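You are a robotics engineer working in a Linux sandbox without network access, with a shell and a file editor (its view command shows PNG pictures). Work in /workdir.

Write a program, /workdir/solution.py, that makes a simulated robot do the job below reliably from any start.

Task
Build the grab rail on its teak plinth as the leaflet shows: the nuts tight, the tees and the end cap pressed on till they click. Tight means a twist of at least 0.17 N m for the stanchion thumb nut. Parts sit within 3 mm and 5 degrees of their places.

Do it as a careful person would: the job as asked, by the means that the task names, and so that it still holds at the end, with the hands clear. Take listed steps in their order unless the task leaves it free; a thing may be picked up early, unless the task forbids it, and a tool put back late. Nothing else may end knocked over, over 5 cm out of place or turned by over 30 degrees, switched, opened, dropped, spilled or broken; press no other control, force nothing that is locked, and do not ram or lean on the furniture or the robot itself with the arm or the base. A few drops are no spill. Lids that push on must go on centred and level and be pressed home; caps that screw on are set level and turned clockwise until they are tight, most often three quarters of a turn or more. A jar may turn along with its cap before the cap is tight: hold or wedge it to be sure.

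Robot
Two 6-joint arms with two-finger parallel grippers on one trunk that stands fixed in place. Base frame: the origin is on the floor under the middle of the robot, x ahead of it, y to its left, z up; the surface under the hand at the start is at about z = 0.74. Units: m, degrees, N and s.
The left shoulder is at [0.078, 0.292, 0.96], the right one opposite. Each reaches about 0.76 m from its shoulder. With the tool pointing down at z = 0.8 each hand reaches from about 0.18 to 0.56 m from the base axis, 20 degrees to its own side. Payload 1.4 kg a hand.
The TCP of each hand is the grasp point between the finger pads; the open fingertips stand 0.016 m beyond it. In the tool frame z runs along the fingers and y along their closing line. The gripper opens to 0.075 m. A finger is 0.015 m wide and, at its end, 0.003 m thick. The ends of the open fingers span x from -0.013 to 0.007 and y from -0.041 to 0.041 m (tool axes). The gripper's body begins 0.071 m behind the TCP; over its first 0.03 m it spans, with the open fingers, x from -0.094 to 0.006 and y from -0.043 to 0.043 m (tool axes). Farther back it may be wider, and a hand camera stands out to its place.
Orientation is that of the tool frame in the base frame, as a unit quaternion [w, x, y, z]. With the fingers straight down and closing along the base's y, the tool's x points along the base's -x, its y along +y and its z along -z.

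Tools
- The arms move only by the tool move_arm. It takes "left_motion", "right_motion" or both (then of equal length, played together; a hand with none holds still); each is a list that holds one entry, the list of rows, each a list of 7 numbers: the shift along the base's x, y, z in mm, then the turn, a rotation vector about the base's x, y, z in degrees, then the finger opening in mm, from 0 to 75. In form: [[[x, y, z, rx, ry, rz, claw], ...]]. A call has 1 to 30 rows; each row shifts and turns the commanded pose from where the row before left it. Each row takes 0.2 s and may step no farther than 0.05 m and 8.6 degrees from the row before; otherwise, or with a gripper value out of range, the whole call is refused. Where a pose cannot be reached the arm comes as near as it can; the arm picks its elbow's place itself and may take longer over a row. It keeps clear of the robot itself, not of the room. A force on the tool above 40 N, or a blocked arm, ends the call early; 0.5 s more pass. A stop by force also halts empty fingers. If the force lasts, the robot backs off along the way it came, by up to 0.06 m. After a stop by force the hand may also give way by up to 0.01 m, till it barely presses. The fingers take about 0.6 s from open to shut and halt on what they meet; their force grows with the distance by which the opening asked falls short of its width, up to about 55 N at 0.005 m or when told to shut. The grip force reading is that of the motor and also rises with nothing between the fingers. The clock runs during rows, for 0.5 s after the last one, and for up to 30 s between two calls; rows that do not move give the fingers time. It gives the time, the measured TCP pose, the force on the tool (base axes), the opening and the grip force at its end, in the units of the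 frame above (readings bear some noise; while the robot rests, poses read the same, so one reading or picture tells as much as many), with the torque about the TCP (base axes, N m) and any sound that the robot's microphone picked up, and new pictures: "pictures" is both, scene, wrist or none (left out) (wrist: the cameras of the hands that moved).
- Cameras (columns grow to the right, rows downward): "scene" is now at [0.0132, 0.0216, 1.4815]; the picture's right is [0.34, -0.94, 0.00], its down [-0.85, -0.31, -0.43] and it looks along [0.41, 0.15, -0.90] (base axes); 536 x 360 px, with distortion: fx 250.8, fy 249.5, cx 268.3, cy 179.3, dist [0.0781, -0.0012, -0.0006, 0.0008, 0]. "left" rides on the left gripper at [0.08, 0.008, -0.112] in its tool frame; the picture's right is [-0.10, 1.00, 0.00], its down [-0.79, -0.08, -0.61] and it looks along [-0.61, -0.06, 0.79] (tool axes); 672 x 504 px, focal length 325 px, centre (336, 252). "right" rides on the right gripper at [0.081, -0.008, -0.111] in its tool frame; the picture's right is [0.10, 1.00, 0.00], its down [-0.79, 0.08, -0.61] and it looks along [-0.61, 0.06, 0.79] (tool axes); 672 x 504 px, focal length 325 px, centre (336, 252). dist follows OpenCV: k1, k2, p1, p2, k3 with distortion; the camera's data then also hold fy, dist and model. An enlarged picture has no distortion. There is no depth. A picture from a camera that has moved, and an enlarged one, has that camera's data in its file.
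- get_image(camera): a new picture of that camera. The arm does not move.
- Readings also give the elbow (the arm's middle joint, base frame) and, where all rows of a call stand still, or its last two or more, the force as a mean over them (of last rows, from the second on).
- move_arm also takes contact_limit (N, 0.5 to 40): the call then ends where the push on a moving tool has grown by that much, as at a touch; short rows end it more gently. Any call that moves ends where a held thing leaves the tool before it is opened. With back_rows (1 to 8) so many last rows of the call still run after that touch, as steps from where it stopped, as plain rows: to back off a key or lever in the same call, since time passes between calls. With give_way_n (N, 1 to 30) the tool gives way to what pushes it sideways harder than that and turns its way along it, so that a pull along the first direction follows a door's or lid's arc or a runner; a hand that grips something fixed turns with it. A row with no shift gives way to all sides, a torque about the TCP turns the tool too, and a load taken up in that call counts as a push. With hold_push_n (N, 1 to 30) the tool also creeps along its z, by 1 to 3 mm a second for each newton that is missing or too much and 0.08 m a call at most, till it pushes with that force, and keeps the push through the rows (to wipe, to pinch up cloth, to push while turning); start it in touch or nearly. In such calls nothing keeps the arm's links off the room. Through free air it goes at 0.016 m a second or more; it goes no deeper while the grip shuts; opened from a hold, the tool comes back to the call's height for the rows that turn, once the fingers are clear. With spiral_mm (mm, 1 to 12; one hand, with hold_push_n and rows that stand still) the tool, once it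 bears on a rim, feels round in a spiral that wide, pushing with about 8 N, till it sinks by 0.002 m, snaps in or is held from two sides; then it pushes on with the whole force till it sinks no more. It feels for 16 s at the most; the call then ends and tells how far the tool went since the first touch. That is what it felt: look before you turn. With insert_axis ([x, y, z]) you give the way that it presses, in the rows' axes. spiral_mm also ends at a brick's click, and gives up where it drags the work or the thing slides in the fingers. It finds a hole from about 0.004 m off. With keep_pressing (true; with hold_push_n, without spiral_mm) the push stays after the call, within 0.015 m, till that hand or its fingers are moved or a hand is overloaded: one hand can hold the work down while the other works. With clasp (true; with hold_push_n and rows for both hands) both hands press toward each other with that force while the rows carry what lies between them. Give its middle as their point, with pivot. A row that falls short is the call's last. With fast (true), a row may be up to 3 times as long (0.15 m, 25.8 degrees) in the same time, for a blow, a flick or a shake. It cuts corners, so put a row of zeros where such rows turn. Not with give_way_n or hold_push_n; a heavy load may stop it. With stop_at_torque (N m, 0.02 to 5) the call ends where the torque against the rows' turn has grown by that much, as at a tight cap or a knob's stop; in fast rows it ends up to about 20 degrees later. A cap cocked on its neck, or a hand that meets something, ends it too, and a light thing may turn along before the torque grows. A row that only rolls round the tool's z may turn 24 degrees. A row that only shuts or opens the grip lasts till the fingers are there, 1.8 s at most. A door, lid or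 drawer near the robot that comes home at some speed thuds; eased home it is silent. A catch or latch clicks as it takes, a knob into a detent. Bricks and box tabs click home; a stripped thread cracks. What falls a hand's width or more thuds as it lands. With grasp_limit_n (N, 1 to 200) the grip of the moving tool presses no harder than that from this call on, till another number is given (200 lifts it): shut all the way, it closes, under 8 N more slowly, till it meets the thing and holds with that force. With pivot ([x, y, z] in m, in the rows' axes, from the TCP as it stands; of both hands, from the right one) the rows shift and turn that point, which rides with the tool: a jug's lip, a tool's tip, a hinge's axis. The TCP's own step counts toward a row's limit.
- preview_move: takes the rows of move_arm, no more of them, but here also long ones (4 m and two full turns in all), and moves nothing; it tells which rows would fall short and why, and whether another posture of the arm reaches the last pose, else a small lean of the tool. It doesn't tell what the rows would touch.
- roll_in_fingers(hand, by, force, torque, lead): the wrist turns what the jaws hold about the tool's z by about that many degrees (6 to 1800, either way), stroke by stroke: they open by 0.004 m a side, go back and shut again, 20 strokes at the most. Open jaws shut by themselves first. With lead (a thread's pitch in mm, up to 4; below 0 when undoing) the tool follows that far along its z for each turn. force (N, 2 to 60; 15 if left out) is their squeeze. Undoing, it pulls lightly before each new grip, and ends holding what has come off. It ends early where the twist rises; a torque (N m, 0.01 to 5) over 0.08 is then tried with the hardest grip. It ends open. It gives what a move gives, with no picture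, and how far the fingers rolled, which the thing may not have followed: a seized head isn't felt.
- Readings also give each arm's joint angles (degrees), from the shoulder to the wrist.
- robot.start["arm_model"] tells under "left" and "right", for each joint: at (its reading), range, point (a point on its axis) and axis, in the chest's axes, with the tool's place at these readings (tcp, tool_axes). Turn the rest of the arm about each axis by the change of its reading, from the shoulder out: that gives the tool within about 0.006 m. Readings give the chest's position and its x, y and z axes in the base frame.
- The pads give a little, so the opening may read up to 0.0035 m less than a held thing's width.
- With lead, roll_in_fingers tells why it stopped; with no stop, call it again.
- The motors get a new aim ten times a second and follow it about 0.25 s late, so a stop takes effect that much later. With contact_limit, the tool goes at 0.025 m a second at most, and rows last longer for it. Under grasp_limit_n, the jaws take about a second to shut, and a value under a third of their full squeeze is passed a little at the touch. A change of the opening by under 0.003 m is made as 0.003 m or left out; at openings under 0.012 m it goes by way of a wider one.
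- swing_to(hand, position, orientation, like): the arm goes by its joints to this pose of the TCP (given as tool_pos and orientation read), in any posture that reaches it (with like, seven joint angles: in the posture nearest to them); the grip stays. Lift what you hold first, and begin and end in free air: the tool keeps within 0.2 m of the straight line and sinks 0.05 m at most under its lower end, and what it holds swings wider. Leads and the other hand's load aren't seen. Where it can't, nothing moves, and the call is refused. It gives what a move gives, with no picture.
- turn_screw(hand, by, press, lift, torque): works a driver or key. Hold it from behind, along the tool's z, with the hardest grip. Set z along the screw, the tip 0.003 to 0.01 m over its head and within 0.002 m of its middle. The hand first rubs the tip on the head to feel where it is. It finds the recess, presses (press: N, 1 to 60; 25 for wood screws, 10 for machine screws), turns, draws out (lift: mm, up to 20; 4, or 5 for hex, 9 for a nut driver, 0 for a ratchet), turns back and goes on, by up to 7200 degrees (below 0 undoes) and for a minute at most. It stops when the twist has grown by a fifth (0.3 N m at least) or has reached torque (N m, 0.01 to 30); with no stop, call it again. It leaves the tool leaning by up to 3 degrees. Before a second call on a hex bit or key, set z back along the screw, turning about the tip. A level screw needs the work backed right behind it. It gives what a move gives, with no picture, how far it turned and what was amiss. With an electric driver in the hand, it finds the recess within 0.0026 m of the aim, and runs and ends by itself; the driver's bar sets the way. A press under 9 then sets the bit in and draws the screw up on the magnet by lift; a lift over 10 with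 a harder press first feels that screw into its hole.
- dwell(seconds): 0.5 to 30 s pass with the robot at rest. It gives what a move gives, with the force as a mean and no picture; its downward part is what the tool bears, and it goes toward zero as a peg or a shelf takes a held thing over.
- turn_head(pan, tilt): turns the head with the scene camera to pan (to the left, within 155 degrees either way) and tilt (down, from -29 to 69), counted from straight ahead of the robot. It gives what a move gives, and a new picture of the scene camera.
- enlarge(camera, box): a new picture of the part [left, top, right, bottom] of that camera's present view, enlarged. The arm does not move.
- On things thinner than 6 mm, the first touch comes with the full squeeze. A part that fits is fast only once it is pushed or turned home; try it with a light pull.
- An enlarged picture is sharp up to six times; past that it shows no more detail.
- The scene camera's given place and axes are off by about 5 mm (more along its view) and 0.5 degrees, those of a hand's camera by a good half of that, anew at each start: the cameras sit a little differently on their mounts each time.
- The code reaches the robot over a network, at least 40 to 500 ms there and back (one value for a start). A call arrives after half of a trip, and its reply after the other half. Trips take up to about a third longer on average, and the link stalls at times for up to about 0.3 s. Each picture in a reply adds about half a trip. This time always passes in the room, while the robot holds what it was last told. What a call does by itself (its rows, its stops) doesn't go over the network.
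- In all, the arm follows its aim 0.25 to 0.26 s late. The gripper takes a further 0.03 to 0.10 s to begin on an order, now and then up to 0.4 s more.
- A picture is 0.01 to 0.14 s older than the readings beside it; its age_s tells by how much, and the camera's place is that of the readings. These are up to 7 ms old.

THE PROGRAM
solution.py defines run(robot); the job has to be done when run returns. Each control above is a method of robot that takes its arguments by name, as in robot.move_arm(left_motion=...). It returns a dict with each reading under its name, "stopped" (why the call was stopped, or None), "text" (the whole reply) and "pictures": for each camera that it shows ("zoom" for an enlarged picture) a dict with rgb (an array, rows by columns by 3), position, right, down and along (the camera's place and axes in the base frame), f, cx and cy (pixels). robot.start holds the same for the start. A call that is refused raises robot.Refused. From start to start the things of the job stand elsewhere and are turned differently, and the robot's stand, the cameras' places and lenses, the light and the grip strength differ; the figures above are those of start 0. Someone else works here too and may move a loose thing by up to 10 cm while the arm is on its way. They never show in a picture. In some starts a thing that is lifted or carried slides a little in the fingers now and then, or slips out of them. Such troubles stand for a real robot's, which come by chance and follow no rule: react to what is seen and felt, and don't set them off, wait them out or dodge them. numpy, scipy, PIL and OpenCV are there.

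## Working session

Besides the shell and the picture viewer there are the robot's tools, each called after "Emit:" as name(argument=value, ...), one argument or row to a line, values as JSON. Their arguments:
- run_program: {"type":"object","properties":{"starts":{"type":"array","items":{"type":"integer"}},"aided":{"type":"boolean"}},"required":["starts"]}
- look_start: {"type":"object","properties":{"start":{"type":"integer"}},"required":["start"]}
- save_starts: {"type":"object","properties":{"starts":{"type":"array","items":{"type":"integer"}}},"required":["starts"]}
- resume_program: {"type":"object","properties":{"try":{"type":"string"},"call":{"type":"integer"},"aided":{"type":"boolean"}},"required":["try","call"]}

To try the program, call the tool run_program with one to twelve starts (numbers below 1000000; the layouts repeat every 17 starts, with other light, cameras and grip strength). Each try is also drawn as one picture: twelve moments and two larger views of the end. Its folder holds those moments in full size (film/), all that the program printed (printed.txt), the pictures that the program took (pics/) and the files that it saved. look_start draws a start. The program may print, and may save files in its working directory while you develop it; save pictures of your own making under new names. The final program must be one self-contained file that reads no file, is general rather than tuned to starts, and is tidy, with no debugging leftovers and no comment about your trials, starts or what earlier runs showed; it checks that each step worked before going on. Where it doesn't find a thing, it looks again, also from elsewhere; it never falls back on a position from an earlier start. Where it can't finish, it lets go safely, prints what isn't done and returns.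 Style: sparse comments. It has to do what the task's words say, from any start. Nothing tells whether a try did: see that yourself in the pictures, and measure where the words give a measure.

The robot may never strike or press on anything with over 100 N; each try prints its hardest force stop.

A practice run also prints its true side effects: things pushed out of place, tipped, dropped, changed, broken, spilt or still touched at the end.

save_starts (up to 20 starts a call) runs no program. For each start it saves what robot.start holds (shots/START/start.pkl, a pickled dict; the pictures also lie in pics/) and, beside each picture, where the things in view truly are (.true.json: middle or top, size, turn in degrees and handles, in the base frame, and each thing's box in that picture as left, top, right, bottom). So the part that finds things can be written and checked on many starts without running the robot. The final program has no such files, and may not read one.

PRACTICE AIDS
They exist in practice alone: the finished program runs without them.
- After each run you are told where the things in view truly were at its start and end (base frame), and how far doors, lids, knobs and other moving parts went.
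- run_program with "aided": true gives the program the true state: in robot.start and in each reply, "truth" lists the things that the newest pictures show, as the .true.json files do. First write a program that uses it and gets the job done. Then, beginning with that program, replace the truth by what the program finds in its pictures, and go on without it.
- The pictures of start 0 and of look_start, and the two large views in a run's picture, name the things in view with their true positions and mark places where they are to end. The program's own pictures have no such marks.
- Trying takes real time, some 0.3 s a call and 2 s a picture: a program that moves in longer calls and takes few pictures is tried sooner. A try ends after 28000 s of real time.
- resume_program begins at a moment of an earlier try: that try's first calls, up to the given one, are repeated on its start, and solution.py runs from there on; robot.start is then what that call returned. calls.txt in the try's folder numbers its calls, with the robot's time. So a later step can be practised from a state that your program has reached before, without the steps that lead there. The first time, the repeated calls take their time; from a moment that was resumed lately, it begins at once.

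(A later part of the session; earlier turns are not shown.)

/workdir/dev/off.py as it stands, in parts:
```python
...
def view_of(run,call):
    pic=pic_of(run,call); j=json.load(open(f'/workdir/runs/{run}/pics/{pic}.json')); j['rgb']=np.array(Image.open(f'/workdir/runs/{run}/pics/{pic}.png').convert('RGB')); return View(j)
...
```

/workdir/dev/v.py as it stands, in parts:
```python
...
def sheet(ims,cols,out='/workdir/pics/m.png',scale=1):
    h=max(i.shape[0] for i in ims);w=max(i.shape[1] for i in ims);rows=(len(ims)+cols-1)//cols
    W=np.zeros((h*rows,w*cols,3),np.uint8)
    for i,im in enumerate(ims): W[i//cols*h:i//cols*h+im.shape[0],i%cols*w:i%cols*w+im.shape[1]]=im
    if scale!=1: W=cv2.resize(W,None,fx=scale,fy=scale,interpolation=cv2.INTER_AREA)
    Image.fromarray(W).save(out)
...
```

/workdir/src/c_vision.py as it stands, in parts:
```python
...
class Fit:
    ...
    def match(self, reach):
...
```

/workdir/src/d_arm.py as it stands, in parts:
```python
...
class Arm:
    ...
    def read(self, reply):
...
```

```bash
cd /workdir && cat dev/n.sh; awk -F'[][ ]' '$2>=486 && $2<=602' runs/062_start118/all.txt | cut -c1-200 | grep -v "part\|fit share" | head -90
```

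```text
#!/bin/bash
# compact notes: dev/n.sh RUN [from] [to]
sed -E 's/ ?\|? ?hardest press of base[^|]*//; s/ ?\|? ?stops so far[^|]*//; s/; the commanded pose[^@]*//' /workdir/runs/$1/notes.txt | grep -vE 'REPLY [a-z_]+ *$|\] stroke ' | awk -v a=${2:-0} -v b=${3:-99999} '{n=substr($1,2)+0; if(n>=a&&n<=b) print}' | cut -c1-${W:-200}
[486 1052s] REPLY move_arm heard: snap @ 
[486 1052s] press 0.62 [(array([ 2.2, -0.8, 23.7]), array([ 0.9,  1.7, -6.7,  1. ,  0.5, -0. ]))] heard: snap
[489 1056s] CHECKPOINT 11 489
[492 1066s]    fit tee share 0.54 n 112 [ 0.9  1.5 -0.5] [0.1 0.2 0. ]
[492 1066s]    fit tee share 0.54 n 112 [-0.1  1.5 -0.5] [ 0.1  0.2 -4. ]
[492 1066s]    fit tee share 0.26 n 54 [-1.6 -2.6 -1.4] [-0.  -0.   5.1]
[493 1069s]    run 1 [-1.   0.  -0.3] [  4.   3. -14.  -1.   4.   5.]
[494 1069s]    fit tee share 0.40 n 119 [ 0.3  0.  -4.9] [-0.  -0.1  2.1]
[494 1069s]    fit tee share 0.40 n 120 [-0.7  0.  -4.9] [ 0.  -0.1 -1.9]
[494 1069s]    fit tee share 0.33 n 98 [ 0.3 -1.5 -3.2] [-0.1 -0.2  1.3]
[495 1072s]    run 2 [ 0.2 -0.4  0.4] [-5. -2. 16. 19. -2.  3.]
[496 1072s]    fit tee share 0.58 n 177 [-0.  -1.  -1.2] [-0.2 -0.  -1. ]
[496 1072s]    fit tee share 0.58 n 177 [ 1.  -1.  -1.2] [-0.2 -0.   3. ]
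[496 1072s]    fit tee share 0.58 n 176 [-0.   0.  -1.2] [-0.2 -0.  -1. ]
[497 1075s]    run 3 [-0.1 -0.2 -0. ] [ -8.   9. -10. -12.  14. -13.]
[498 1077s] pick tee [0.3 0.3 6.1] [-1.3  2.2  6.1] [ 12.8  43.4 105.8  32.5 109.4 -87.2]
[499 1080s]    run 4 [1.7 3.  6.2] [35. 89. 33. 86. 10. 40.]
[499 1080s] pick again [1.7 3.  6.2] [-0.7  1.8  6.2]
[499 1080s] TROUBLE set_tee Failed the fingers do not get round the tee @ set_tee>bring>fetch>pick 
[510 1090s]    fit leaflet share 0.29 n 32 [-0.1  0.6 -0.4] [-0.   0.   0.1]
[510 1090s]    fit leaflet share 0.20 n 33 [-1.  -0.5 -0.4] [0.  0.  0.5]
[510 1090s]    fit leaflet share 0.34 n 37 [ 1.1  0.7 -0.9] [ 0.   0.  -0.1]
[510 1090s]    fit tube share 0.59 n 64 [ 0.3  1.1 -0.7] [ 0.  -0.   0.3]
[510 1090s]    fit tube share 0.49 n 53 [-0.5  1.3  0.4] [-0.  -0.   0.3]
[510 1090s]    fit tube share 0.50 n 53 [-0.8 -1.2  0. ] [-0.   0.   0.9]
[510 1090s]    fit tube share 0.39 n 32 [-0.5 -1.2  0.2] [ 0.  -0.  -0.2]
[510 1090s]    fit tube share 0.38 n 32 [-0.1 -0.1 -0.1] [ 0.  -0.  -0.9]
[510 1090s]    fit tube share 0.42 n 40 [ 0.4 -0.8  0.6] [ 0.  -0.   0.2]
[510 1090s]    fit tube share 0.63 n 68 [ 0.9  0.2 -2. ] [ 0.  -0.  -0.8]
[510 1090s]    fit tube share 0.59 n 64 [ 1.   0.2 -1.9] [ 0.  -0.   0.9]
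[510 1090s]    fit tube share 0.54 n 57 [ 2.4 -0.1 -2.9] [-0.  -0.  -0.3]
[510 1090s]    fit grip share 0.80 n 63 [ 1.5 -0.8 -2.4] [-0.   0.  -1.3]
[510 1090s]    fit grip share 0.78 n 62 [ 0.6 -0.8 -2.6] [-0.   0.   1.6]
[510 1090s]    fit grip share 0.80 n 63 [ 1.5 -0.8 -2.4] [ 0.   0.  -4.2]
[510 1090s]    fit grip share 0.48 n 38 [-1.1 -0.  -1.2] [-0.  -0.   1.2]
[510 1090s]    fit grip share 0.50 n 40 [-0.5 -1.  -0.8] [-0.   0.  -1.7]
[510 1090s]    fit grip share 0.46 n 37 [-0.5  0.3  0.3] [-0.  -0.   0.5]
[510 1090s]    fit grip share 0.48 n 40 [-0.2 -0.5 -0.4] [-0.   0.   0.9]
[510 1090s]    fit grip share 0.48 n 40 [-0.1 -0.5 -0.4] [-0.   0.   1.7]
[510 1090s]    fit grip share 0.54 n 45 [-0.2  0.2 -0.1] [ 0.  -0.  -1.5]
[510 1090s]    fit grip share 0.59 n 48 [-0.2 -1.   0.9] [ 0.  -0.   2.3]
[510 1090s]    fit grip share 0.60 n 49 [-1.4 -0.1 -0.1] [ 0.  -0.  -0.6]
[510 1090s]    fit grip share 0.60 n 49 [-1.9 -0.2 -0.7] [ 0.  -0.  -3.4]
[510 1090s]    fit rest share 0.79 n 54 [ 1.9 -1.3  0.2] [-0.   0.   0.2]
[510 1090s]    fit rest share 0.79 n 54 [1.9 0.7 0.2] [-0.   0.  -1.8]
[510 1090s]    fit rest share 0.79 n 55 [ 0.1 -0.2 -0.1] [-0.   0.   2.2]
[510 1090s]    fit tee share 0.36 n 41 [-1.1 -0.6 -0.5] [-0.  -0.  -0.1]
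[510 1090s]    fit tee share 0.48 n 78 [-1.3  0.5 -0.9] [ 0.   0.  -2.8]
[510 1090s]    fit tee share 0.34 n 36 [ 0.2 -0.4  0.5] [-0.  -0.  -0.2]
[510 1090s]    fit tee share 0.33 n 20 [-2.4 -1.  -0.7] [ 0.  -0.  -0.3]
[510 1090s]    fit tee share 0.43 n 47 [ 0.3 -0.1  0.5] [-0.   0.  -0.1]
[510 1090s]    fit tee share 0.39 n 43 [ 0.4 -0.6  0.3] [-0.   0.   0.3]
[510 1090s]    fit tee share 0.80 n 84 [ 0.2 -0.2 -1.1] [ 0.  -0.   1.9]
[510 1090s]    fit tee share 0.78 n 82 [-0.5 -0.2 -1.3] [ 0. -0. -4.]
[510 1090s]    fit tee share 0.84 n 88 [ 2.1  1.7 -1.1] [ 0.  -0.   7.6]
[510 1090s]    fit tee share 0.60 n 65 [ 1.   0.5 -0.2] [ 0.  -0.   5.3]
[510 1090s]    fit tee share 0.59 n 63 [ 0.8 -0.3  0.1] [ 0.  -0.  -0.9]
[510 1090s]    fit tee share 0.45 n 49 [ 0.1  1.  -1. ] [-0.   0.   6.3]
[510 1090s]    fit tee share 0.18 n 19 [ 0.9 -0.   0.9] [ 0. -0.  0.]
[510 1090s]    fit tee share 0.19 n 20 [0.6 1.4 1. ] [0.  0.  0.4]
[510 1090s]    fit tee share 0.19 n 21 [-0.7  1.4  0.3] [-0.   0.  -0.2]
[510 1090s]    fit tee share 0.20 n 22 [-0.1 -0.9 -0.5] [-0. -0.  6.]
[510 1090s]    fit tee share 0.22 n 24 [-0.9 -0.  -0.7] [ 0.  -0.   0.1]
[510 1090s]    fit tee share 0.21 n 24 [-0.3 -0.1 -0.2] [ 0.  -0.  -5.4]
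[510 1090s]    fit tee share 0.28 n 30 [ 1.   0.3 -0.1] [-0.  -0.   0.2]
[510 1090s]    fit tee share 0.31 n 34 [ 1.2  0.1 -0.1] [-0.  -0.   3.3]
[510 1090s]    fit tee share 0.31 n 34 [ 0.2 -1.4 -0.1] [-0.  -0.   0.4]
[510 1090s]    fit tee share 0.34 n 35 [ 0.4 -1.3  0.4] [ 0.  -0.   2.9]
[510 1090s]    fit tee share 0.33 n 34 [-0.  -1.6  0.3] [ 0.  -0.   1.2]
[510 1090s]    fit tee share 0.33 n 36 [2.3 1.3 0.6] [-0.  -0.   1.9]
[510 1090s]    fit cap share 0.86 n 30 [-0.2  0.1 -0.6] [-0. -0. -0.]
[510 1090s] survey [('plinth', 320, -27, 766), ('tube', 461, -26, 763), ('grip', 517, -42, 769), ('rest', 492, -38, 755), ('tee', 442, -320, 755), ('cap', 419, -208, 753)] [219.6 347.6]
[512 1102s]    fit plinth share 0.75 n 493 [-0.6  0.2  0.3] [-0.5 -0.1  0.2]
[513 1102s]    fit tee share 0.08 n 22 [ 0.1  0.  -0.2] [-0.  -0.4 -1.3]
[513 1102s]    fit tee share 0.08 n 21 [ 0.3 -0.1 -0.5] [ 0.1 -0.2 -0.4]
[513 1102s]    fit tee share 0.09 n 24 [ 0.2 -0.9  0.1] [-0.3 -0.1 -0.6]
[513 1102s]    fit tee share 0.07 n 18 [ 0.1 -0.6 -1.2] [-0.1 -0.2 -2. ]
[513 1102s]    fit tee share 0.20 n 56 [ 0.7 -0.8  2.3] [-0.   0.2 -0.4]
[513 1102s] ADOPT tee False
[515 1107s]    fit tee share 0.39 n 82 [ 0.6 -0.4 -1.1] [-0.   0.1 -0. ]
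[515 1107s]    fit tee share 0.54 n 112 [-0.6  1.8 -0.2] [ 0.   0.2 -4.6]
[515 1107s]    fit tee share 0.15 n 30 [-2.2 -0.9 -0.5] [ 0.  -0.   5.9]
[517 1108s]    fit tee share 0.34 n 69 [-0.2  0.5 -1.2] [-0.   0.   1.5]
[517 1108s]    fit tee share 0.51 n 106 [-0.3  0.5 -0.2] [ 0.  -0.1  1.8]
[517 1108s]    fit tee share 0.42 n 85 [-0.5  0.3 -1.8] [-0.   0.2  1.3]
[518 1112s]    run 1 [ 0.1 -0.2  0.7] [-17.  28.  -9.  -7.  38. -15.]
[519 1112s]    fit tee share 0.56 n 146 [-0.9  0.3 -4.7] [-0.2 -0.2 -0.4]
[519 1112s]    fit tee share 0.40 n 106 [-0.4 -1.1 -0.3] [-0.  -0.1  3.7]
[519 1112s]    fit tee share 0.39 n 103 [ 0.6 -1.1 -0.3] [-0.  -0.1 -0.3]
[520 1114s]    run 2 [-1.3  0.4 -0.8] [ 18. -27.  13.  39. -17.  -1.]
```

```bash
cd /workdir && cat mont.py; R=runs/062_start118; python3 mont.py pics/m.png 3 0.7 $R/fits/0492.jpg $R/fits/0494.jpg $R/fits/0496.jpg $R/fits/0515.jpg $R/fits/0519.jpg $R/fits/0521.jpg
```

```text
import sys,glob
from PIL import Image, ImageDraw
def mont(fs,out,cols=2,scale=1.0):
    ims=[Image.open(f).convert('RGB') for f in fs]
    w=max(i.width for i in ims);h=max(i.height for i in ims)
    rows=(len(ims)+cols-1)//cols
    W=Image.new('RGB',(w*cols,h*rows))
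    for i,im in enumerate(ims):
        W.paste(im,((i%cols)*w,(i//cols)*h))
        ImageDraw.Draw(W).text(((i%cols)*w+3,(i//cols)*h+3),fs[i].split('/')[-1],fill=(255,0,0))
    if scale!=1: W=W.resize((int(W.width*scale),int(W.height*scale)),Image.LANCZOS)
    W.save(out)
if __name__=='__main__':
    mont(sys.argv[4:],sys.argv[1],int(sys.argv[2]),float(sys.argv[3]))
```

View /workdir/pics/m.png

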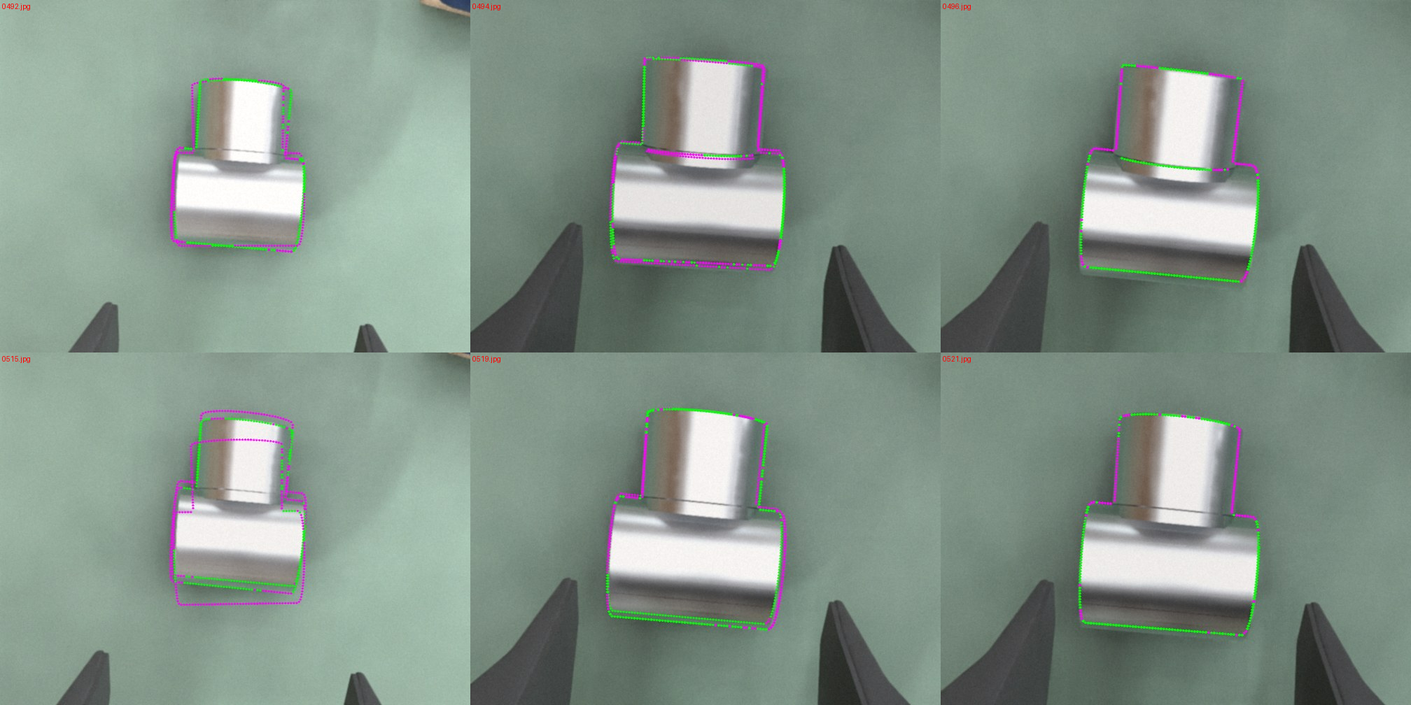

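```bash
cd /workdir && cat src/c_vision.py | sed -n 1,206p
```

```text
# ---------------------------------------------------------------- pictures

class View:
    """A picture without distortion, and its camera's pose."""

    def __init__(self, picture):
        self.rgb = np.asarray(picture['rgb'], np.float32)
        self.f, self.centre = picture['f'], np.array([picture['cx'], picture['cy']], float)
        axes = np.array([picture['right'], picture['down'], picture['along']], float).T
        self.pose = pose(picture['position'], Rotation.from_matrix(axes).as_matrix())
        self.size = np.array(self.rgb.shape[1::-1])

    def project(self, P):
        return P[..., :2] / np.maximum(P[..., 2:], 1e-3) * self.f + self.centre

    def inside(self, uv, margin):
        return np.all((uv >= margin) & (uv <= self.size - 1 - margin), axis=-1)

    def sample(self, uv):
        uv = uv.astype(np.float32)
        return cv2.remap(self.rgb, uv[..., 0], uv[..., 1], cv2.INTER_LINEAR, borderMode=cv2.BORDER_REPLICATE)


def overhead(views, low, high, height):
    """What cameras in one place see of a level plane, as one picture from above with a pixel per mm."""
    x, y = np.meshgrid(np.arange(low[0], high[0], MM), np.arange(high[1], low[1], -MM))
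    P = np.stack([x, y, np.full(x.shape, height)], -1)
    rgb, best = np.zeros(P.shape, np.float32), np.full(x.shape, -np.inf)
    for view in views:
        uv = view.project(apply(inv(view.pose), P))
        inset = np.minimum(uv, view.size - 1 - uv).min(-1)
        rgb[inset > best] = view.sample(uv)[inset > best]
        best = np.maximum(best, inset)
    eye = views[0].pose[:3, 3]
    top = View(dict(rgb=rgb, position=eye, right=EX, down=-EY, along=-EZ, f=(eye[2] - height) / MM,
                    cx=(eye[0] - low[0]) / MM, cy=(high[1] - eye[1]) / MM))
    top.places, top.valid = P, best > 0
    return top


def may_hide(front, front_radius, back, back_radius):
    along = np.clip(front @ back / (back @ back), 0, 1)
    return norm(front - along * back) < front_radius + along * back_radius + 5 * MM


def outline(shape, T, view, blockers, spacing):
    """Visible edge points of a shape posed at T in the camera: places, image normals, looks."""
    eye = inv(T)[:3, 3]
    chains = []
    for solid in shape.solids:
        P = apply(T, solid.points)
        if solid.look and P[:, 2].min() > 5 * MM:
            hull = cv2.convexHull(view.project(P).astype(np.float32), returnPoints=False)[:, 0]
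            chains.append((solid.points[hull], solid.look, solid))
    for points, normal, look in shape.rims:
        if normal @ (eye - points[0]) > 0.25 * norm(eye - points[0]) and apply(T, points)[:, 2].min() > 5 * MM:
            chains.append((points, look, None))
    sight = apply(T, shape.middle)
    blockers = [(other, B, margin) for other, B, margin in blockers if may_hide(apply(B, other.middle), other.radius, sight, shape.radius)]
    places, normals, looks = [np.zeros((0, 3))], [np.zeros((0, 2))], []
    for points, look, owner in chains:
        points = np.vstack([points, points[:1]])
        P = apply(T, points)
        uv = view.project(P)
        step = np.diff(uv, axis=0)
        length = np.hypot(*step.T) + 1e-9
        run = np.r_[0, np.cumsum(length)]
        at = np.arange(spacing / 2, run[-1], min(spacing, run[-1] / 24))
        i = np.searchsorted(run, at) - 1
        s = (at - run[i]) / length[i]
        s = s / P[i + 1, 2] / (s / P[i + 1, 2] + (1 - s) / P[i, 2])
        place = points[i] + s[:, None] * (points[i + 1] - points[i])
        side = np.sign(np.sum(uv[:-1, 0] * uv[1:, 1] - uv[1:, 0] * uv[:-1, 1]))
        normal = side * np.c_[step[i, 1], -step[i, 0]] / length[i, None]
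        seen = view.inside(view.project(apply(T, place)), 3)
        place, normal = place[seen], normal[seen]
        seen = np.ones(len(place), bool)
        for other in shape.solids:
            if other is not owner:
                seen &= ~other.hides(eye, place, 0.3 * MM if owner else min(0, other.distance(points).max()) - 0.3 * MM)
        for other, B, margin in blockers:
            to_other = inv(B) @ T
            for solid in other.solids:
                seen &= ~solid.hides(apply(to_other, eye), apply(to_other, place), margin)
        places.append(place[seen])
        normals.append(normal[seen])
        looks += [look] * int(seen.sum())
    return np.vstack(places), np.vstack(normals), np.array(looks)


def edge_strength(colours, step, look):
    """How much a step in colour, from inside outward, looks like an edge with this look."""
    red, green, blue = np.moveaxis(step / (colours + 12), -1, 0)
    if look == 'warm':
        return 1.6 * (green - red)
    if look == 'gold':
        return blue - 0.6 * red - 0.4 * green
    if look == 'stud':
        return red - blue
    if look == 'dark':
        return step[..., 1] / 90
    return np.sqrt(np.mean(step ** 2, -1) / (0.5 * colours.mean(-1) + 80) ** 2 + 4 * (red - green) ** 2)


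def search(top, shape, poses, reach, blockers=()):
    """Slides a shape's outline over an overhead picture; gives (score, shifted pose) for each pose."""
    reach, play = round(reach / MM), 2 + 2 * (shape.radius > 0.1)
    colours = cv2.GaussianBlur(top.rgb, (0, 0), 0.8)
    dy, dx = np.gradient(colours, axis=(0, 1))
    to_camera = inv(top.pose)
    blockers = [(other, to_camera @ B, margin) for other, B, margin in blockers]

    @functools.cache
    def response(look, direction):
        c, s = math.cos(direction * math.pi / 8), math.sin(direction * math.pi / 8)
        strength = edge_strength(colours, c * dx + s * dy, look) - 0.8 * np.abs(edge_strength(colours, c * dy - s * dx, look))
        strength = np.tanh(np.maximum(strength, 0) / 0.05).astype(np.float32) * top.valid
        return np.pad(cv2.blur(cv2.dilate(strength, np.ones((play, play))), (2, 2), anchor=(0, 0)), reach)

    found = []
    for T in poses:
        P, normals, looks = outline(shape, to_camera @ T, top, blockers, 3 + shape.radius / (25 * MM))
        uv = np.round(top.project(apply(to_camera @ T, P))).astype(int)
        directions = np.round(np.arctan2(normals[:, 1], normals[:, 0]) * 8 / math.pi).astype(int)
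        score = np.zeros((2 * reach + 1,) * 2, np.float32)
        for (u, v), look, direction in zip(uv, looks, directions):
            score += response(look, direction % (8 if look == 'any' else 16))[v:v + 2 * reach + 1, u:u + 2 * reach + 1]
        v, u = np.unravel_index(score.argmax(), score.shape)
        found.append((score[v, u] / (len(uv) + 5), shift((u - reach) * MM, (reach - v) * MM) @ T))
    return sorted(found, key=lambda item: -item[0])


def slide(view, shape, poses, reach, blockers):
    middle = apply(poses[0], shape.middle)
    half = 1.3 * shape.radius + reach + 8 * MM
    return search(overhead([view], middle - half, middle + half, middle[2]), shape, poses, reach, blockers)


def find_edges(view, uv, normals, looks, reach):
    """Distance along each normal to the best edge within reach, and its weight."""
    pitch = max(1.0, reach / 14)
    along = np.arange(-math.ceil(reach / pitch) - 3, math.ceil(reach / pitch) + 4) * pitch
    lines = uv[:, None] + along[None, :, None] * normals[:, None]
    across = normals[:, None, ::-1] * (1, -1) * pitch
    colours = sum(view.sample(lines + k * across) for k in (-2, -1, 0, 1, 2)) / 5
    colours = cv2.GaussianBlur(colours, (5, 1), 0.8)
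    strength = np.zeros(colours.shape[:2])
    for look in set(looks):
        strength[looks == look] = edge_strength(colours[looks == look], np.gradient(colours[looks == look], axis=1), look)
    middle = strength[:, 1:-1]
    peak = (middle >= strength[:, :-2]) & (middle > strength[:, 2:]) & (np.abs(along[1:-1]) <= reach + 0.5)
    score = np.where(peak, np.sqrt(np.maximum(middle, 0)), 0) * np.exp(-0.5 * (along[1:-1] / reach) ** 2)
    best, rows = score.argmax(1) + 1, np.arange(len(uv))
    a, b, c = (strength[rows, best + k] for k in (-1, 0, 1))
    offset = along[best] + pitch * np.clip(0.5 * (a - c) / np.minimum(a - 2 * b + c, -1e-9), -0.5, 0.5)
    return offset, np.clip(b / 0.04 - 0.25, 0, 1) * (score.max(1) > 0)


class Fit:
    """Shifts and turns a frame, within given spreads, until its shapes' outlines lie on a picture's edges.

    parts: (shape, pose in the frame). blockers: (shape, pose, margin) of what may hide them."""

    def __init__(self, view, frame, parts, spread, reaches, blockers=()):
        self.view, self.first, self.parts, self.spread = view, inv(view.pose) @ frame, parts, np.asarray(spread, float)
        self.blockers = [(shape, inv(view.pose) @ T, margin) for shape, T, margin in blockers]
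        self.x = np.zeros(6)
        for reach in reaches:
            self.match(reach * MM)
            self.solve()
        self.seen = self.first @ twist(self.x)
        self.pose = view.pose @ self.seen

    def match(self, reach):
        frame, found = self.first @ twist(self.x), []
        for k, (shape, T) in enumerate(self.parts):
            others = [(other, frame @ B, -0.5 * MM) for i, (other, B) in enumerate(self.parts) if i != k]
            P, normals, looks = outline(shape, frame @ T, self.view, self.blockers + others, 3 + shape.radius / (35 * MM))
            found.append((apply(T, P), normals, looks))
        self.points, self.normals, looks = (np.concatenate(item) for item in zip(*found))
        self.target, self.weight, self.scale = np.zeros(0), np.zeros(0), 1.0
        if len(looks):
            seen = apply(frame, self.points)
            pixels = max(2.2, reach * self.view.f / np.median(seen[:, 2]))
            uv = self.view.project(seen)
            offset, self.weight = find_edges(self.view, uv, self.normals, looks, pixels)
            self.target, self.scale = np.sum(uv * self.normals, 1) + offset, max(0.6, pixels / 4)

    def errors(self, x):
        return np.sum(self.view.project(apply(self.first @ twist(x), self.points)) * self.normals, 1) - self.target

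    def solve(self):
        error = self.errors(self.x)
        J = np.array([(self.errors(self.x + d) - error) / 1e-3 for d in np.diag(self.spread * 1e-3)]).T
        step = np.zeros(6)
        for loose in (3, 2, 1.4, 1, 1, 1):
            # Neighbouring edge points err together, so each counts as a part of one measurement.
            w = 0.25 * self.weight / (1 + ((error + J @ step) / (self.scale * loose)) ** 2) ** 2 / self.scale ** 2
            H = J.T @ (J * w[:, None]) + np.eye(6)
            step = -np.linalg.solve(H, J.T @ (w * error) + self.x / self.spread)
        self.x = self.x + step * self.spread
        self.covariance = np.linalg.inv(H) * np.outer(self.spread, self.spread)
        self.count = float(np.sum(self.weight * (np.abs(error + J @ step) < 2 * self.scale)))
        self.share = self.count / (len(error) + 5)
```

```bash
cd /workdir && cat > /tmp/a.py <<'EOF'
exec(open('/workdir/dev/off.py').read())
vs=[view_of('062_start118',c) for c in (494,519)]
ims=[cv2.resize(np.clip((v.rgb[40:440,150:520]-40)*1.6,0,255).astype(np.uint8),None,fx=1.7,fy=1.7,interpolation=cv2.INTER_CUBIC) for v in vs]
sheet(ims,2)
EOF
python3 /tmp/a.py
```

```text
(no output)
```

View /workdir/pics/m.png

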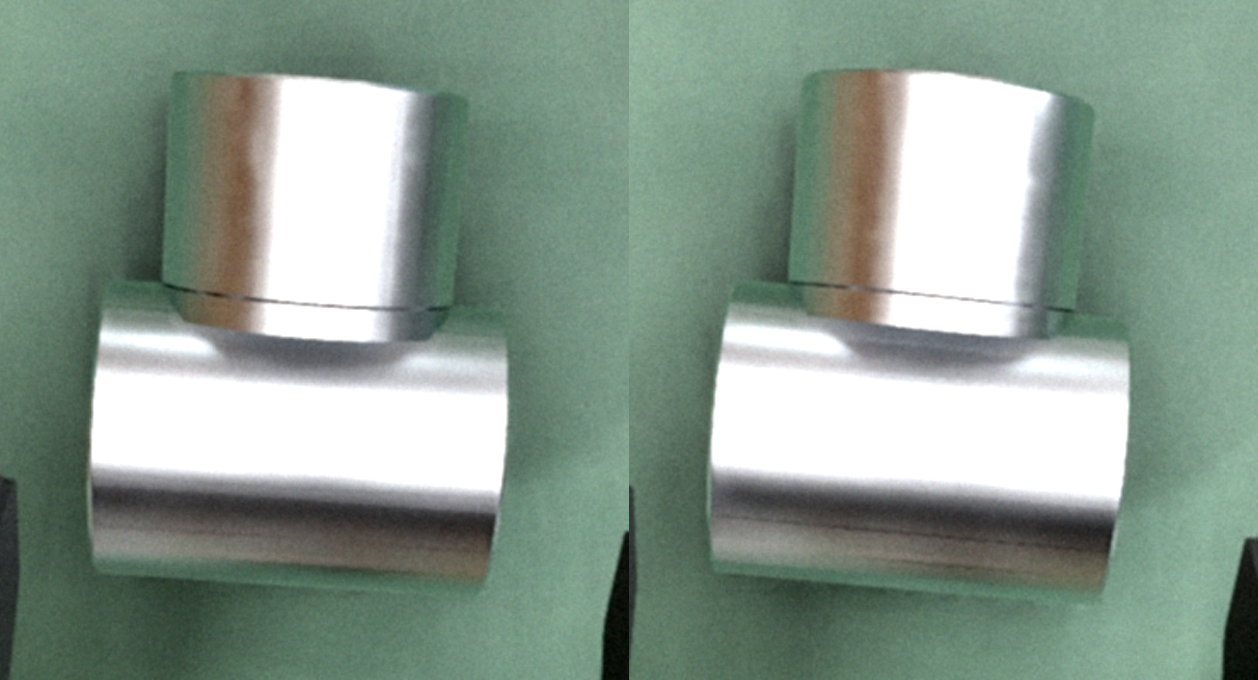

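```bash
cd /workdir && grep -o "sizes.*" runs/056_start7/notes.txt | cut -c1-900; for r in 062_start109 062_start118 052_start5; do echo $r; grep -E "fit tee|pick tee|pick again|ENTRY tee|TRUTH.*tee" runs/$r/all.txt | awk -F'[][ ]' '{c[$2]++; if (c[$2]<=3) print}' | cut -c1-120 | awk '{printf "%s\n",$0}' | head -48; done
```

```text
sizes [('teak plinth', [0.28, 0.144, 0.046]), ('stanchion pad', [0.042, 0.132, 0.008]), ('rail stanchion', [0.038, 0.128, 0.066]), ('stanchion pad', [0.042, 0.132, 0.008]), ('rail stanchion', [0.038, 0.128, 0.066]), ('leather grip', [0.032, 0.032, 0.152]), ('grab rail tube', [0.029, 0.029, 0.285]), ('tee fitting', [0.04, 0.03, 0.05]), ('stanchion thumb nut', [0.025, 0.025, 0.014]), ('stanchion thumb nut', [0.025, 0.025, 0.014]), ('stanchion thumb nut', [0.025, 0.025, 0.014]), ('stanchion thumb nut', [0.025, 0.025, 0.014]), ('rail end cap', [0.029, 0.029, 0.026]), ('tube rest', [0.2, 0.104, 0.031]), ('blue vinyl bolster', [0.049, 0.17, 0.038]), ('teal vinyl pleat', [0.049, 0.17, 0.032])]
062_start109
[12 17s]    fit tee share 0.38 n 62 [-1.4  0.5 -1.4] [-0.  -0.   1.1]
[12 17s]    fit tee share 0.32 n 52 [-0.8  0.3 -0.5] [ 0.  -0.  -2.9]
[12 17s]    fit tee share 0.38 n 43 [-0.7  1.1 -1. ] [-0.  -0.  -0.3]
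[41 81s]    fit tee share 0.36 n 58 [ 0.5  1.5 -0.3] [-0.  -0.   5.4]
[41 81s]    fit tee share 0.37 n 59 [ 0.6  1.3 -0.4] [-0.   0.  -0.3]
[41 81s]    fit tee share 0.39 n 43 [-0.4  0.9 -0.6] [-0.  -0.   0.5]
[47 108s] pick again [1.  0.1 0.8] [-0.2  0.6  2.6]
[142 289s] pick again [ 0.7 -0.4  0.3] [-9.8  1.3  1.5]
[281 651s] pick again [1.2 0.2 0.4] [-0.2 -1.   1.3]
[350 853s] pick again [ 0.2 -0.4  1.5] [-8.8 -2.1  2. ]
[364 883s] pick again [-0.4 -0.1 -0.8] [-1.4 -1.   1.3]
[447 1108s]    fit tee share 0.62 n 130 [-0.1 -0.3 -0.6] [0.1 0.1 1.8]
[447 1108s]    fit tee share 0.63 n 130 [-1.1 -0.2 -0.6] [0.1 0.1 5.8]
[447 1108s]    fit tee share 0.07 n 14 [ 0.6  1.8 -0.1] [ 0.  -0.   1.7]
[449 1110s]    fit tee share 0.61 n 126 [ 0.  -0.4 -0. ] [-0.1 -0.2 -1.1]
[449 1110s]    fit tee share 0.64 n 133 [-0.4 -0.7  0.1] [0.1 0.1 4.2]
[449 1110s]    fit tee share 0.64 n 133 [-0.4  2.3  0.2] [0.1 0.1 0.2]
[451 1114s]    fit tee share 0.43 n 115 [ 0.1  0.2 -3.1] [ 0.  -0.   1.4]
[451 1114s]    fit tee share 0.56 n 150 [ 0.6 -0.5  0.2] [ 0.2  0.  -0.7]
[451 1114s]    fit tee share 0.55 n 149 [-0.5 -0.4  0.1] [ 0.1 -0.  -0.8]
[452 1118s] pick tee [-2.6  1.9 -0.5] [-2.6  0.6  2.5] [  12.3   49.2   99.5   20.3  119.4 -110.2]
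[453 1120s] pick again [ 0.   0.  -0.5] [-2.9 -0.4  1.9]
[462 1142s]    fit tee share 0.69 n 142 [ 0.1  1.3 -2.5] [-0.5 -0.2 -1.1]
[462 1142s]    fit tee share 0.69 n 142 [ 1.1  0.3 -2.5] [-0.4 -0.3 -5.1]
[462 1142s]    fit tee share 0.40 n 83 [-0.5 -1.8  0.5] [-0.   0.  -2.2]
[464 1146s]    fit tee share 0.72 n 201 [-0.3  0.1  0.2] [ 0.1 -0.1 -0.6]
[464 1146s]    fit tee share 0.71 n 198 [-0.3  0.1  0.3] [ 0.1 -0.1 -4.6]
[464 1146s]    fit tee share 0.72 n 200 [-0.3 -0.9  0.2] [ 0.1 -0.1 -0.6]
[465 1150s] pick tee [-2.4  1.8  0.3] [-1.3  0.   2. ] [-5.1 56.4 67.  49.  92.3 28.4]
[466 1152s] pick again [-0.3  0.2  2.1] [ 0.5 -0.7  2. ]
[471 1161s]    fit tee share 0.74 n 159 [ 0.2 -0.  -0.2] [-0.9  0.6 -1.3]
[471 1161s]    fit tee share 0.53 n 93 [-4.6 -0.8 -0.1] [ 0.1 -1.9  0.3]
[471 1161s]    fit tee share 0.51 n 89 [-4.5 -0.8  0.4] [0.1 7.  0.2]
[474 1166s]    fit tee share 0.65 n 138 [-0.4  0.1  0.6] [ 0.2  0.4 -0.6]
[474 1166s]    fit tee share 0.68 n 146 [4.4 0.2 0.7] [ 0.3  0.6 -0.9]
[474 1166s]    fit tee share 0.53 n 93 [4.2 0.2 0.6] [-0.4 -2.9 -0.4]
[476 1171s]    TRUTH left tee rel [-0.4 -0.  -4. ] plinth [-6.6  3.5  3.5] yaw -8
[476 1171s] ENTRY tee 19.799999999999997 11.8 [ 5.2 -1.8  0.4]
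[486 1195s]    fit tee share 0.59 n 123 [-0.7  0.5 -1.2] [-0.1  0.1 -1.7]
[486 1195s]    fit tee share 0.59 n 123 [ 0.3  0.5 -1.2] [-0.1  0.1  2.3]
[486 1195s]    fit tee share 0.57 n 118 [ 2.8 -1.9 -1.5] [ 0.1 -0.2 -0.6]
[488 1200s]    fit tee share 0.50 n 132 [ 0.3 -0.1 -4.4] [ 0.  -0.1  1.9]
[488 1200s]    fit tee share 0.50 n 132 [ 0.3 -0.1 -4.4] [ 0.  -0.1 -2.1]
[488 1200s]    fit tee share 0.60 n 160 [-0.  -1.9 -0.1] [-0.1  0.2 -0.3]
[490 1206s] pick tee [-1.1 -1.8  0.1] [ 1.6  1.1 -0.9] [  17.    64.5   67.7   42.6  119.  -100.8]
[491 1208s] pick again [-1.   0.6  0. ] [-1.7  0.1  1.5]
[500 1230s]    fit tee share 0.60 n 126 [ 1.6 -0.  -1.5] [-0.3 -0.1 -0.1]
[500 1230s]    fit tee share 0.52 n 109 [ 2.4 -0.5 -4.8] [-0.2 -0.3  3.8]
062_start118
[11 10s]    fit tee share 0.34 n 39 [1.8 0.4 0.7] [-0.   0.  -2.1]
[11 10s]    fit tee share 0.44 n 70 [ 0.7 -0.6  0.5] [-0.  -0.  -2.7]
[11 10s]    fit tee share 0.36 n 39 [ 0.2 -0.4  0.6] [-0.  -0.   0.8]
[40 65s]    fit tee share 0.48 n 78 [ 0.1  0.5 -0.2] [0.  0.  2.4]
[40 65s]    fit tee share 0.44 n 71 [ 0.9 -0.4  0.7] [ 0.  -0.  -1.1]
[40 65s]    fit tee share 0.46 n 74 [0.5 0.1 0.4] [ 0.   0.  -0.7]
[129 231s] pick again [-2.   0.4 -0.3] [-5.6  0.6  0.8]
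[299 628s] pick again [-0.2 -0.1  0.4] [-8.9 -0.2  0. ]
[451 992s]    fit tee share 0.88 n 181 [ 4.3  1.1 -2.1] [ 0.3 -0.9  0.2]
[451 992s]    fit tee share 0.88 n 181 [ 5.3  1.1 -2.1] [ 0.2 -0.9  4.2]
[451 992s]    fit tee share 0.89 n 183 [ 2.4  1.1 -2.1] [ 0.3 -0.9  0.2]
[453 996s]    fit tee share 0.71 n 183 [-5.3 -1.2  0.9] [0.  0.1 0. ]
[453 996s]    fit tee share 0.71 n 183 [-5.3 -2.2  0.9] [ 0.   0.1 -4. ]
[453 996s]    fit tee share 0.70 n 182 [-0.3  0.8  1. ] [0.  0.1 0. ]
[455 1001s] pick tee [0.1 0.4 0.2] [-3.7 -1.7  2.9] [  5.1  29.  142.8 -35.2 101.4   7.8]
[464 1019s]    fit tee share 0.59 n 117 [-0.1 -2.3 -6.9] [ 0.1 -0.1  0.2]
[464 1019s]    fit tee share 0.62 n 123 [-0.2 -2.5 -7.4] [ 0.2 -0.1 -3.7]
[464 1019s]    fit tee share 0.39 n 78 [-1.5 -0.  -3.2] [-0.  -0.1  0.5]
[466 1021s]    fit tee share 0.68 n 138 [ 0.3  0.9 -1.3] [0.  0.  1.1]
[466 1021s]    fit tee share 0.68 n 138 [-0.7 -0.1 -1.3] [-0.   0.  -2.9]
[466 1021s]    fit tee share 0.68 n 138 [ 0.3 -0.1 -1.3] [0.  0.  1.1]
[468 1024s]    fit tee share 0.67 n 186 [0.6 3.5 3. ] [ 0.4 -0.1  0.2]
[468 1024s]    fit tee share 0.67 n 184 [1.6 3.5 3. ] [ 0.4 -0.1  4.1]
[468 1024s]    fit tee share 0.29 n 80 [ 0.4  0.8 -1.1] [-0.  -0.   1.8]
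[470 1027s]    fit tee share 0.64 n 173 [-0.   0.1 -0. ] [ 0.3 -0.  -0.9]
[470 1027s]    fit tee share 0.64 n 174 [-0.   0.1 -0. ] [ 0.3 -0.   3.1]
[470 1027s]    fit tee share 0.64 n 173 [-0.   0.1 -0. ] [ 0.3 -0.  -0.9]
[471 1030s] pick tee [ 0.6 -0.9 -0. ] [0.4 0.5 1.7] [ 10.1  38.9 102.6  38.9  91.7 -92.4]
[476 1037s]    fit tee share 0.75 n 165 [-0.6  0.4 -2.2] [0.6 2.5 0.7]
[476 1037s]    TRUTH left tee rel [ 3.4  0.1 -5.2] plinth [-2.4 -2.   2.1] yaw 3
[479 1040s]    fit tee share 0.71 n 154 [ 0. -0. -0.] [-0.  -0.1 -0.1]
[479 1040s]    TRUTH left tee rel [ 3.9 -0.5 -5.1] plinth [-2.6 -1.5  1.8] yaw 3
[481 1043s]    TRUTH left tee rel [ 3.7 -0.4 -4.5] plinth [-2.7 -1.5  1.8] yaw 3
[481 1043s] ENTRY tee 19.799999999999997 12.7 [1.  0.  0.4]
[492 1066s]    fit tee share 0.54 n 112 [ 0.9  1.5 -0.5] [0.1 0.2 0. ]
[492 1066s]    fit tee share 0.54 n 112 [-0.1  1.5 -0.5] [ 0.1  0.2 -4. ]
[492 1066s]    fit tee share 0.26 n 54 [-1.6 -2.6 -1.4] [-0.  -0.   5.1]
[494 1069s]    fit tee share 0.40 n 119 [ 0.3  0.  -4.9] [-0.  -0.1  2.1]
[494 1069s]    fit tee share 0.40 n 120 [-0.7  0.  -4.9] [ 0.  -0.1 -1.9]
[494 1069s]    fit tee share 0.33 n 98 [ 0.3 -1.5 -3.2] [-0.1 -0.2  1.3]
[496 1072s]    fit tee share 0.58 n 177 [-0.  -1.  -1.2] [-0.2 -0.  -1. ]
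[496 1072s]    fit tee share 0.58 n 177 [ 1.  -1.  -1.2] [-0.2 -0.   3. ]
[496 1072s]    fit tee share 0.58 n 176 [-0.   0.  -1.2] [-0.2 -0.  -1. ]
[498 1077s] pick tee [0.3 0.3 6.1] [-1.3  2.2  6.1] [ 12.8  43.4 105.8  32.5 109.4 -87.2]
[499 1080s] pick again [1.7 3.  6.2] [-0.7  1.8  6.2]
[510 1090s]    fit tee share 0.36 n 41 [-1.1 -0.6 -0.5] [-0.  -0.  -0.1]
[510 1090s]    fit tee share 0.48 n 78 [-1.3  0.5 -0.9] [ 0.   0.  -2.8]
[510 1090s]    fit tee share 0.34 n 36 [ 0.2 -0.4  0.5] [-0.  -0.  -0.2]
052_start5
[12 15s]    fit tee share 0.44 n 38 [0.7 1.3 0. ] [-0.  0. -1.]
[12 15s]    fit tee share 0.42 n 36 [-0.7  1.3 -0. ] [-0.   0.  -1.7]
[12 15s]    fit tee share 0.43 n 37 [ 0.9  2.1 -0. ] [-0.   0.   4.6]
[42 77s] pick again [-0.3  0.1  0.8] [-3.9  1.1  3.4]
[69 115s] pick again [-0.2 -1.   1.5] [-5.2  4.7  0.4]
[89 141s] pick again [-0.1 -0.1  2.1] [-0.7  0.4  1.9]
[114 177s] pick again [-0.4  0.5 -0.8] [-0.7 -1.2  1.9]
[138 213s] pick again [ 1.4 -0.1 -0.2] [-8.7 -2.2  1.4]
[208 369s]    fit tee share 0.43 n 37 [0.6 1.6 0. ] [-0.   0.  -0.7]
[208 369s]    fit tee share 0.41 n 35 [ 0.8  2.2 -0. ] [-0.   0.   4.7]
[208 369s]    fit tee share 0.44 n 39 [-0.6  1.4 -0. ] [-0.  -0.  -2.6]
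[218 398s] pick again [ 1.3 -0.5  2.7] [-5.5 -0.2  1.4]
[295 570s] pick again [ 0.  -1.2  1. ] [-6.  -0.2  0.5]
[309 583s]    fit tee share 0.44 n 38 [0.8 1.3 0. ] [-0.   0.  -1.2]
[309 583s]    fit tee share 0.43 n 37 [0.9 2.1 0. ] [-0.   0.   4.4]
[309 583s]    fit tee share 0.38 n 33 [-0.7  1.2 -0. ] [ 0.   0.  -1.2]
[323 604s]    fit tee share 0.43 n 37 [0.7 1.4 0. ] [-0.  -0.  -1.2]
[323 604s]    fit tee share 0.41 n 36 [-0.7  1.4 -0. ] [-0.  -0.  -2.6]
[323 604s]    fit tee share 0.41 n 36 [ 0.8  2.1 -0. ] [-0.   0.   4.4]
[407 801s] pick again [ 0.6 -0.2  0.8] [-5.  -2.8  1.3]
[480 969s]    fit tee share 0.57 n 63 [-0.1 -0.8 -0.8] [-0.   0.  -0.8]
[480 969s]    fit tee share 0.56 n 62 [-0.1 -0.8 -0.8] [-0.   0.   3.1]
[480 969s]    fit tee share 0.11 n 14 [-1.2  0.4 -0.1] [-0.   0.   0.2]
[482 971s]    fit tee share 0.55 n 66 [ 0.7  0.1 -0.2] [-0.   0.   3.7]
[482 971s]    fit tee share 0.56 n 68 [ 0.7  0.1 -0.2] [-0.   0.  -0.3]
[482 971s]    fit tee share 0.56 n 68 [ 0.7 -0.9 -0.2] [-0.   0.  -0.3]
[484 974s]    fit tee share 0.65 n 100 [ 1.1 -0.4 -1.2] [ 0.1 -0.2 -0.1]
[484 974s]    fit tee share 0.66 n 101 [ 1.1  0.6 -1.1] [ 0.1 -0.2  3.9]
[484 974s]    fit tee share 0.65 n 100 [ 2.1 -1.4 -1.1] [ 0.1 -0.2 -0.1]
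[486 979s] pick tee [ 1.9 -1.6  4.5] [0.3 0.4 1.7] [-13.2  69.2  46.3  57.3  92.    3.8]
[487 981s] pick again [0.2 0.7 1.1] [-2.5  0.   2.1]
[496 993s]    fit tee share 0.53 n 55 [ 0.9 -0.6 -0.4] [ 0.  -0.  -0.3]
[496 993s]    fit tee share 0.41 n 42 [ 1.7 -0.2 -0.3] [ 0. -0. -2.]
[496 993s]    fit tee share 0.53 n 55 [ 1.9  0.4 -0.3] [ 0.  -0.  -0.3]
[498 996s]    fit tee share 0.52 n 58 [ 0.9 -0.9 -0.1] [-0.  -0.   0.7]
[498 996s]    fit tee share 0.44 n 49 [ 1.2 -1.4 -0.2] [-0.  -0.  -0.1]
[498 996s]    fit tee share 0.44 n 49 [-0.8  0.6 -0.3] [-0.  -0.   3.8]
[500 1001s] pick tee [-1.3  0.5 -0.2] [-0.5 -1.   1.1] [-11.3  68.7  51.7  72.6  96.6 -29.4]
[509 1018s]    fit tee share 0.79 n 61 [-0.7 -0.4 -0. ] [-0.  -0.1  4.7]
[509 1018s]    fit tee share 0.79 n 61 [-0.7 -0.4 -0. ] [-0.  -0.1  0.9]
[509 1018s]    fit tee share 0.80 n 61 [0.2 2.6 0.1] [-0.  -0.1  0.9]
[511 1022s]    fit tee share 0.86 n 84 [-0.3 -0.2 -0.1] [ 0.  -0.1 -0.4]
[511 1022s]    fit tee share 0.86 n 84 [-0.3 -0.1 -0.1] [ 0.  -0.1 -4.4]
[511 1022s]    fit tee share 0.86 n 84 [ 0.7 -0.2 -0.1] [ 0.  -0.1 -0.4]
[512 1024s] pick tee [-1.3  1.9  0.1] [-2.1  1.7  1.6] [20.5 41.6 89.4 45.3 97.4 41.6]
[513 1026s] pick again [ 0.   1.  -0.6] [ 0.4 -0.7  0.6]
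[517 1031s]    fit tee share 0.81 n 76 [ 0.1  0.4 -0.7] [-0.  -0.  -0.2]
[517 1031s]    TRUTH left tee rel [ 0.4  1.7 -3.3] plinth [ 8.8 -1.1  3.3] yaw -2
```

```bash
cd /workdir && cat > dev/zs.py <<'EOF'
# heights that the close looks gave before each pick
import re,sys
for run in sys.argv[1:]:
    calls={}; out=[]
    for l in open(f'/workdir/runs/{run}/all.txt'):
        m=re.match(r'\[(\d+) \d+s\]\s+fit (\w+) share ([\d.]+) n (\d+) \[([^\]]*)\]',l)
        if m: calls.setdefault(int(m[1]),[]).append((float(m[3]),m[2],[float(x) for x in m[5].split()]))
        m=re.match(r'\[(\d+) \d+s\] pick (\w+) \[([^\]]*)\] \[([^\]]*)\]',l)
        if m and m[2]!='again':
            n=int(m[1]); seq=[max(calls[c]) for c in range(n-9,n) if c in calls and len(calls[c])<12]
            seq=[s for s in seq if s[1]==m[2]]
            out.append('%s %s'%(m[2],' '.join('%+.1f(%.2f)'%(s[2][2],s[0]) for s in seq)))
    print(run,*out,sep='\n   ')
EOF
python3 dev/zs.py 062_start109 062_start104 062_start118 062_start108
```

```text
062_start109
   pad -1.6(0.97) -0.6(0.97)
   pad +0.2(0.81) -1.6(0.97) -0.3(0.97)
   stanchion -1.2(0.94) +0.4(0.92) -0.2(0.83)
   stanchion -0.1(0.91) -0.8(0.93) -0.3(0.92)
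   nut -0.7(0.84) -0.6(0.90)
   nut -1.0(0.66) -0.8(0.76) +0.1(0.84) -1.1(0.87)
   nut +0.9(0.83) +0.8(0.72) -0.8(0.75)
   nut -2.5(0.66) -1.2(0.71) +0.4(0.77)
   nut -0.6(0.82) -0.7(0.92)
   tee -0.6(0.63) +0.2(0.64) +0.2(0.56)
   tee -2.5(0.69) +0.2(0.72)
   tee -1.2(0.59) -0.1(0.60)
   tee -1.5(0.60) -3.4(0.73) +0.1(0.74)
   tube +0.2(0.80) -1.2(0.82)
062_start104
   pad +0.1(0.96) -0.3(0.98)
   pad -2.3(0.96) +2.7(0.96) +0.2(0.96)
   pad -0.5(0.67) +0.2(0.72)
   stanchion +0.1(0.90) +0.0(0.93)
   stanchion +0.9(0.93) -1.7(0.85) +0.2(0.82) -1.2(0.89)
   nut -0.3(0.79) -1.0(0.76)
   nut -1.7(0.65) -0.6(0.63) -1.7(0.73)
   nut -1.8(0.60) -2.7(0.69) -0.6(0.75) -2.4(0.70)
   nut +0.6(0.07) -1.6(0.79) -0.7(0.83) -0.3(0.87)
   nut -2.5(0.70) -2.8(0.80) -0.6(0.81) -0.5(0.82)
062_start118
   pad -0.7(0.97) -0.2(0.97)
   pad +0.3(0.85) -1.6(0.94) -0.0(0.92)
   stanchion -0.6(0.85) -0.0(0.82)
   stanchion +0.6(0.88) -0.0(0.84) -1.2(0.89)
   nut +1.3(0.69) -0.6(0.71)
   nut -0.8(0.62) -2.2(0.73) -0.3(0.89)
   nut -0.7(0.65) -1.0(0.66) -0.4(0.72)
   nut -0.8(0.60) -0.9(0.65) -1.9(0.64)
   tee -2.1(0.89) +0.9(0.71)
   tee -7.4(0.62) -1.3(0.68) +3.0(0.67) -0.0(0.64)
   tee -0.5(0.54) -4.9(0.40) -1.2(0.58)
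   tee -0.2(0.54) -0.2(0.51) -4.7(0.56) -0.5(0.61)
   tee +2.2(0.20) -0.5(0.55) -5.0(0.45) -0.9(0.56)
   tee +3.1(0.21) -0.5(0.53) +0.0(0.52) -5.3(0.43) -0.4(0.53)
062_start108
   pad -0.1(0.92) +0.6(0.92) -0.5(0.92)
   pad -0.0(0.87) -0.5(0.96) +0.1(0.95)
   stanchion +0.7(0.82) +0.4(0.81) -0.4(0.81)
   stanchion +0.2(0.86) -1.1(0.84) -0.5(0.87) -0.3(0.90)
   nut +1.5(0.80) +0.4(0.80) -2.2(0.82)
   nut -2.2(0.63) -0.7(0.70) -0.6(0.71) -2.0(0.73)
   nut -2.0(0.65) +0.3(0.80) -1.4(0.75) -1.1(0.69)
   nut +0.6(0.66) +0.1(0.82) -0.1(0.81) -1.8(0.76)
```

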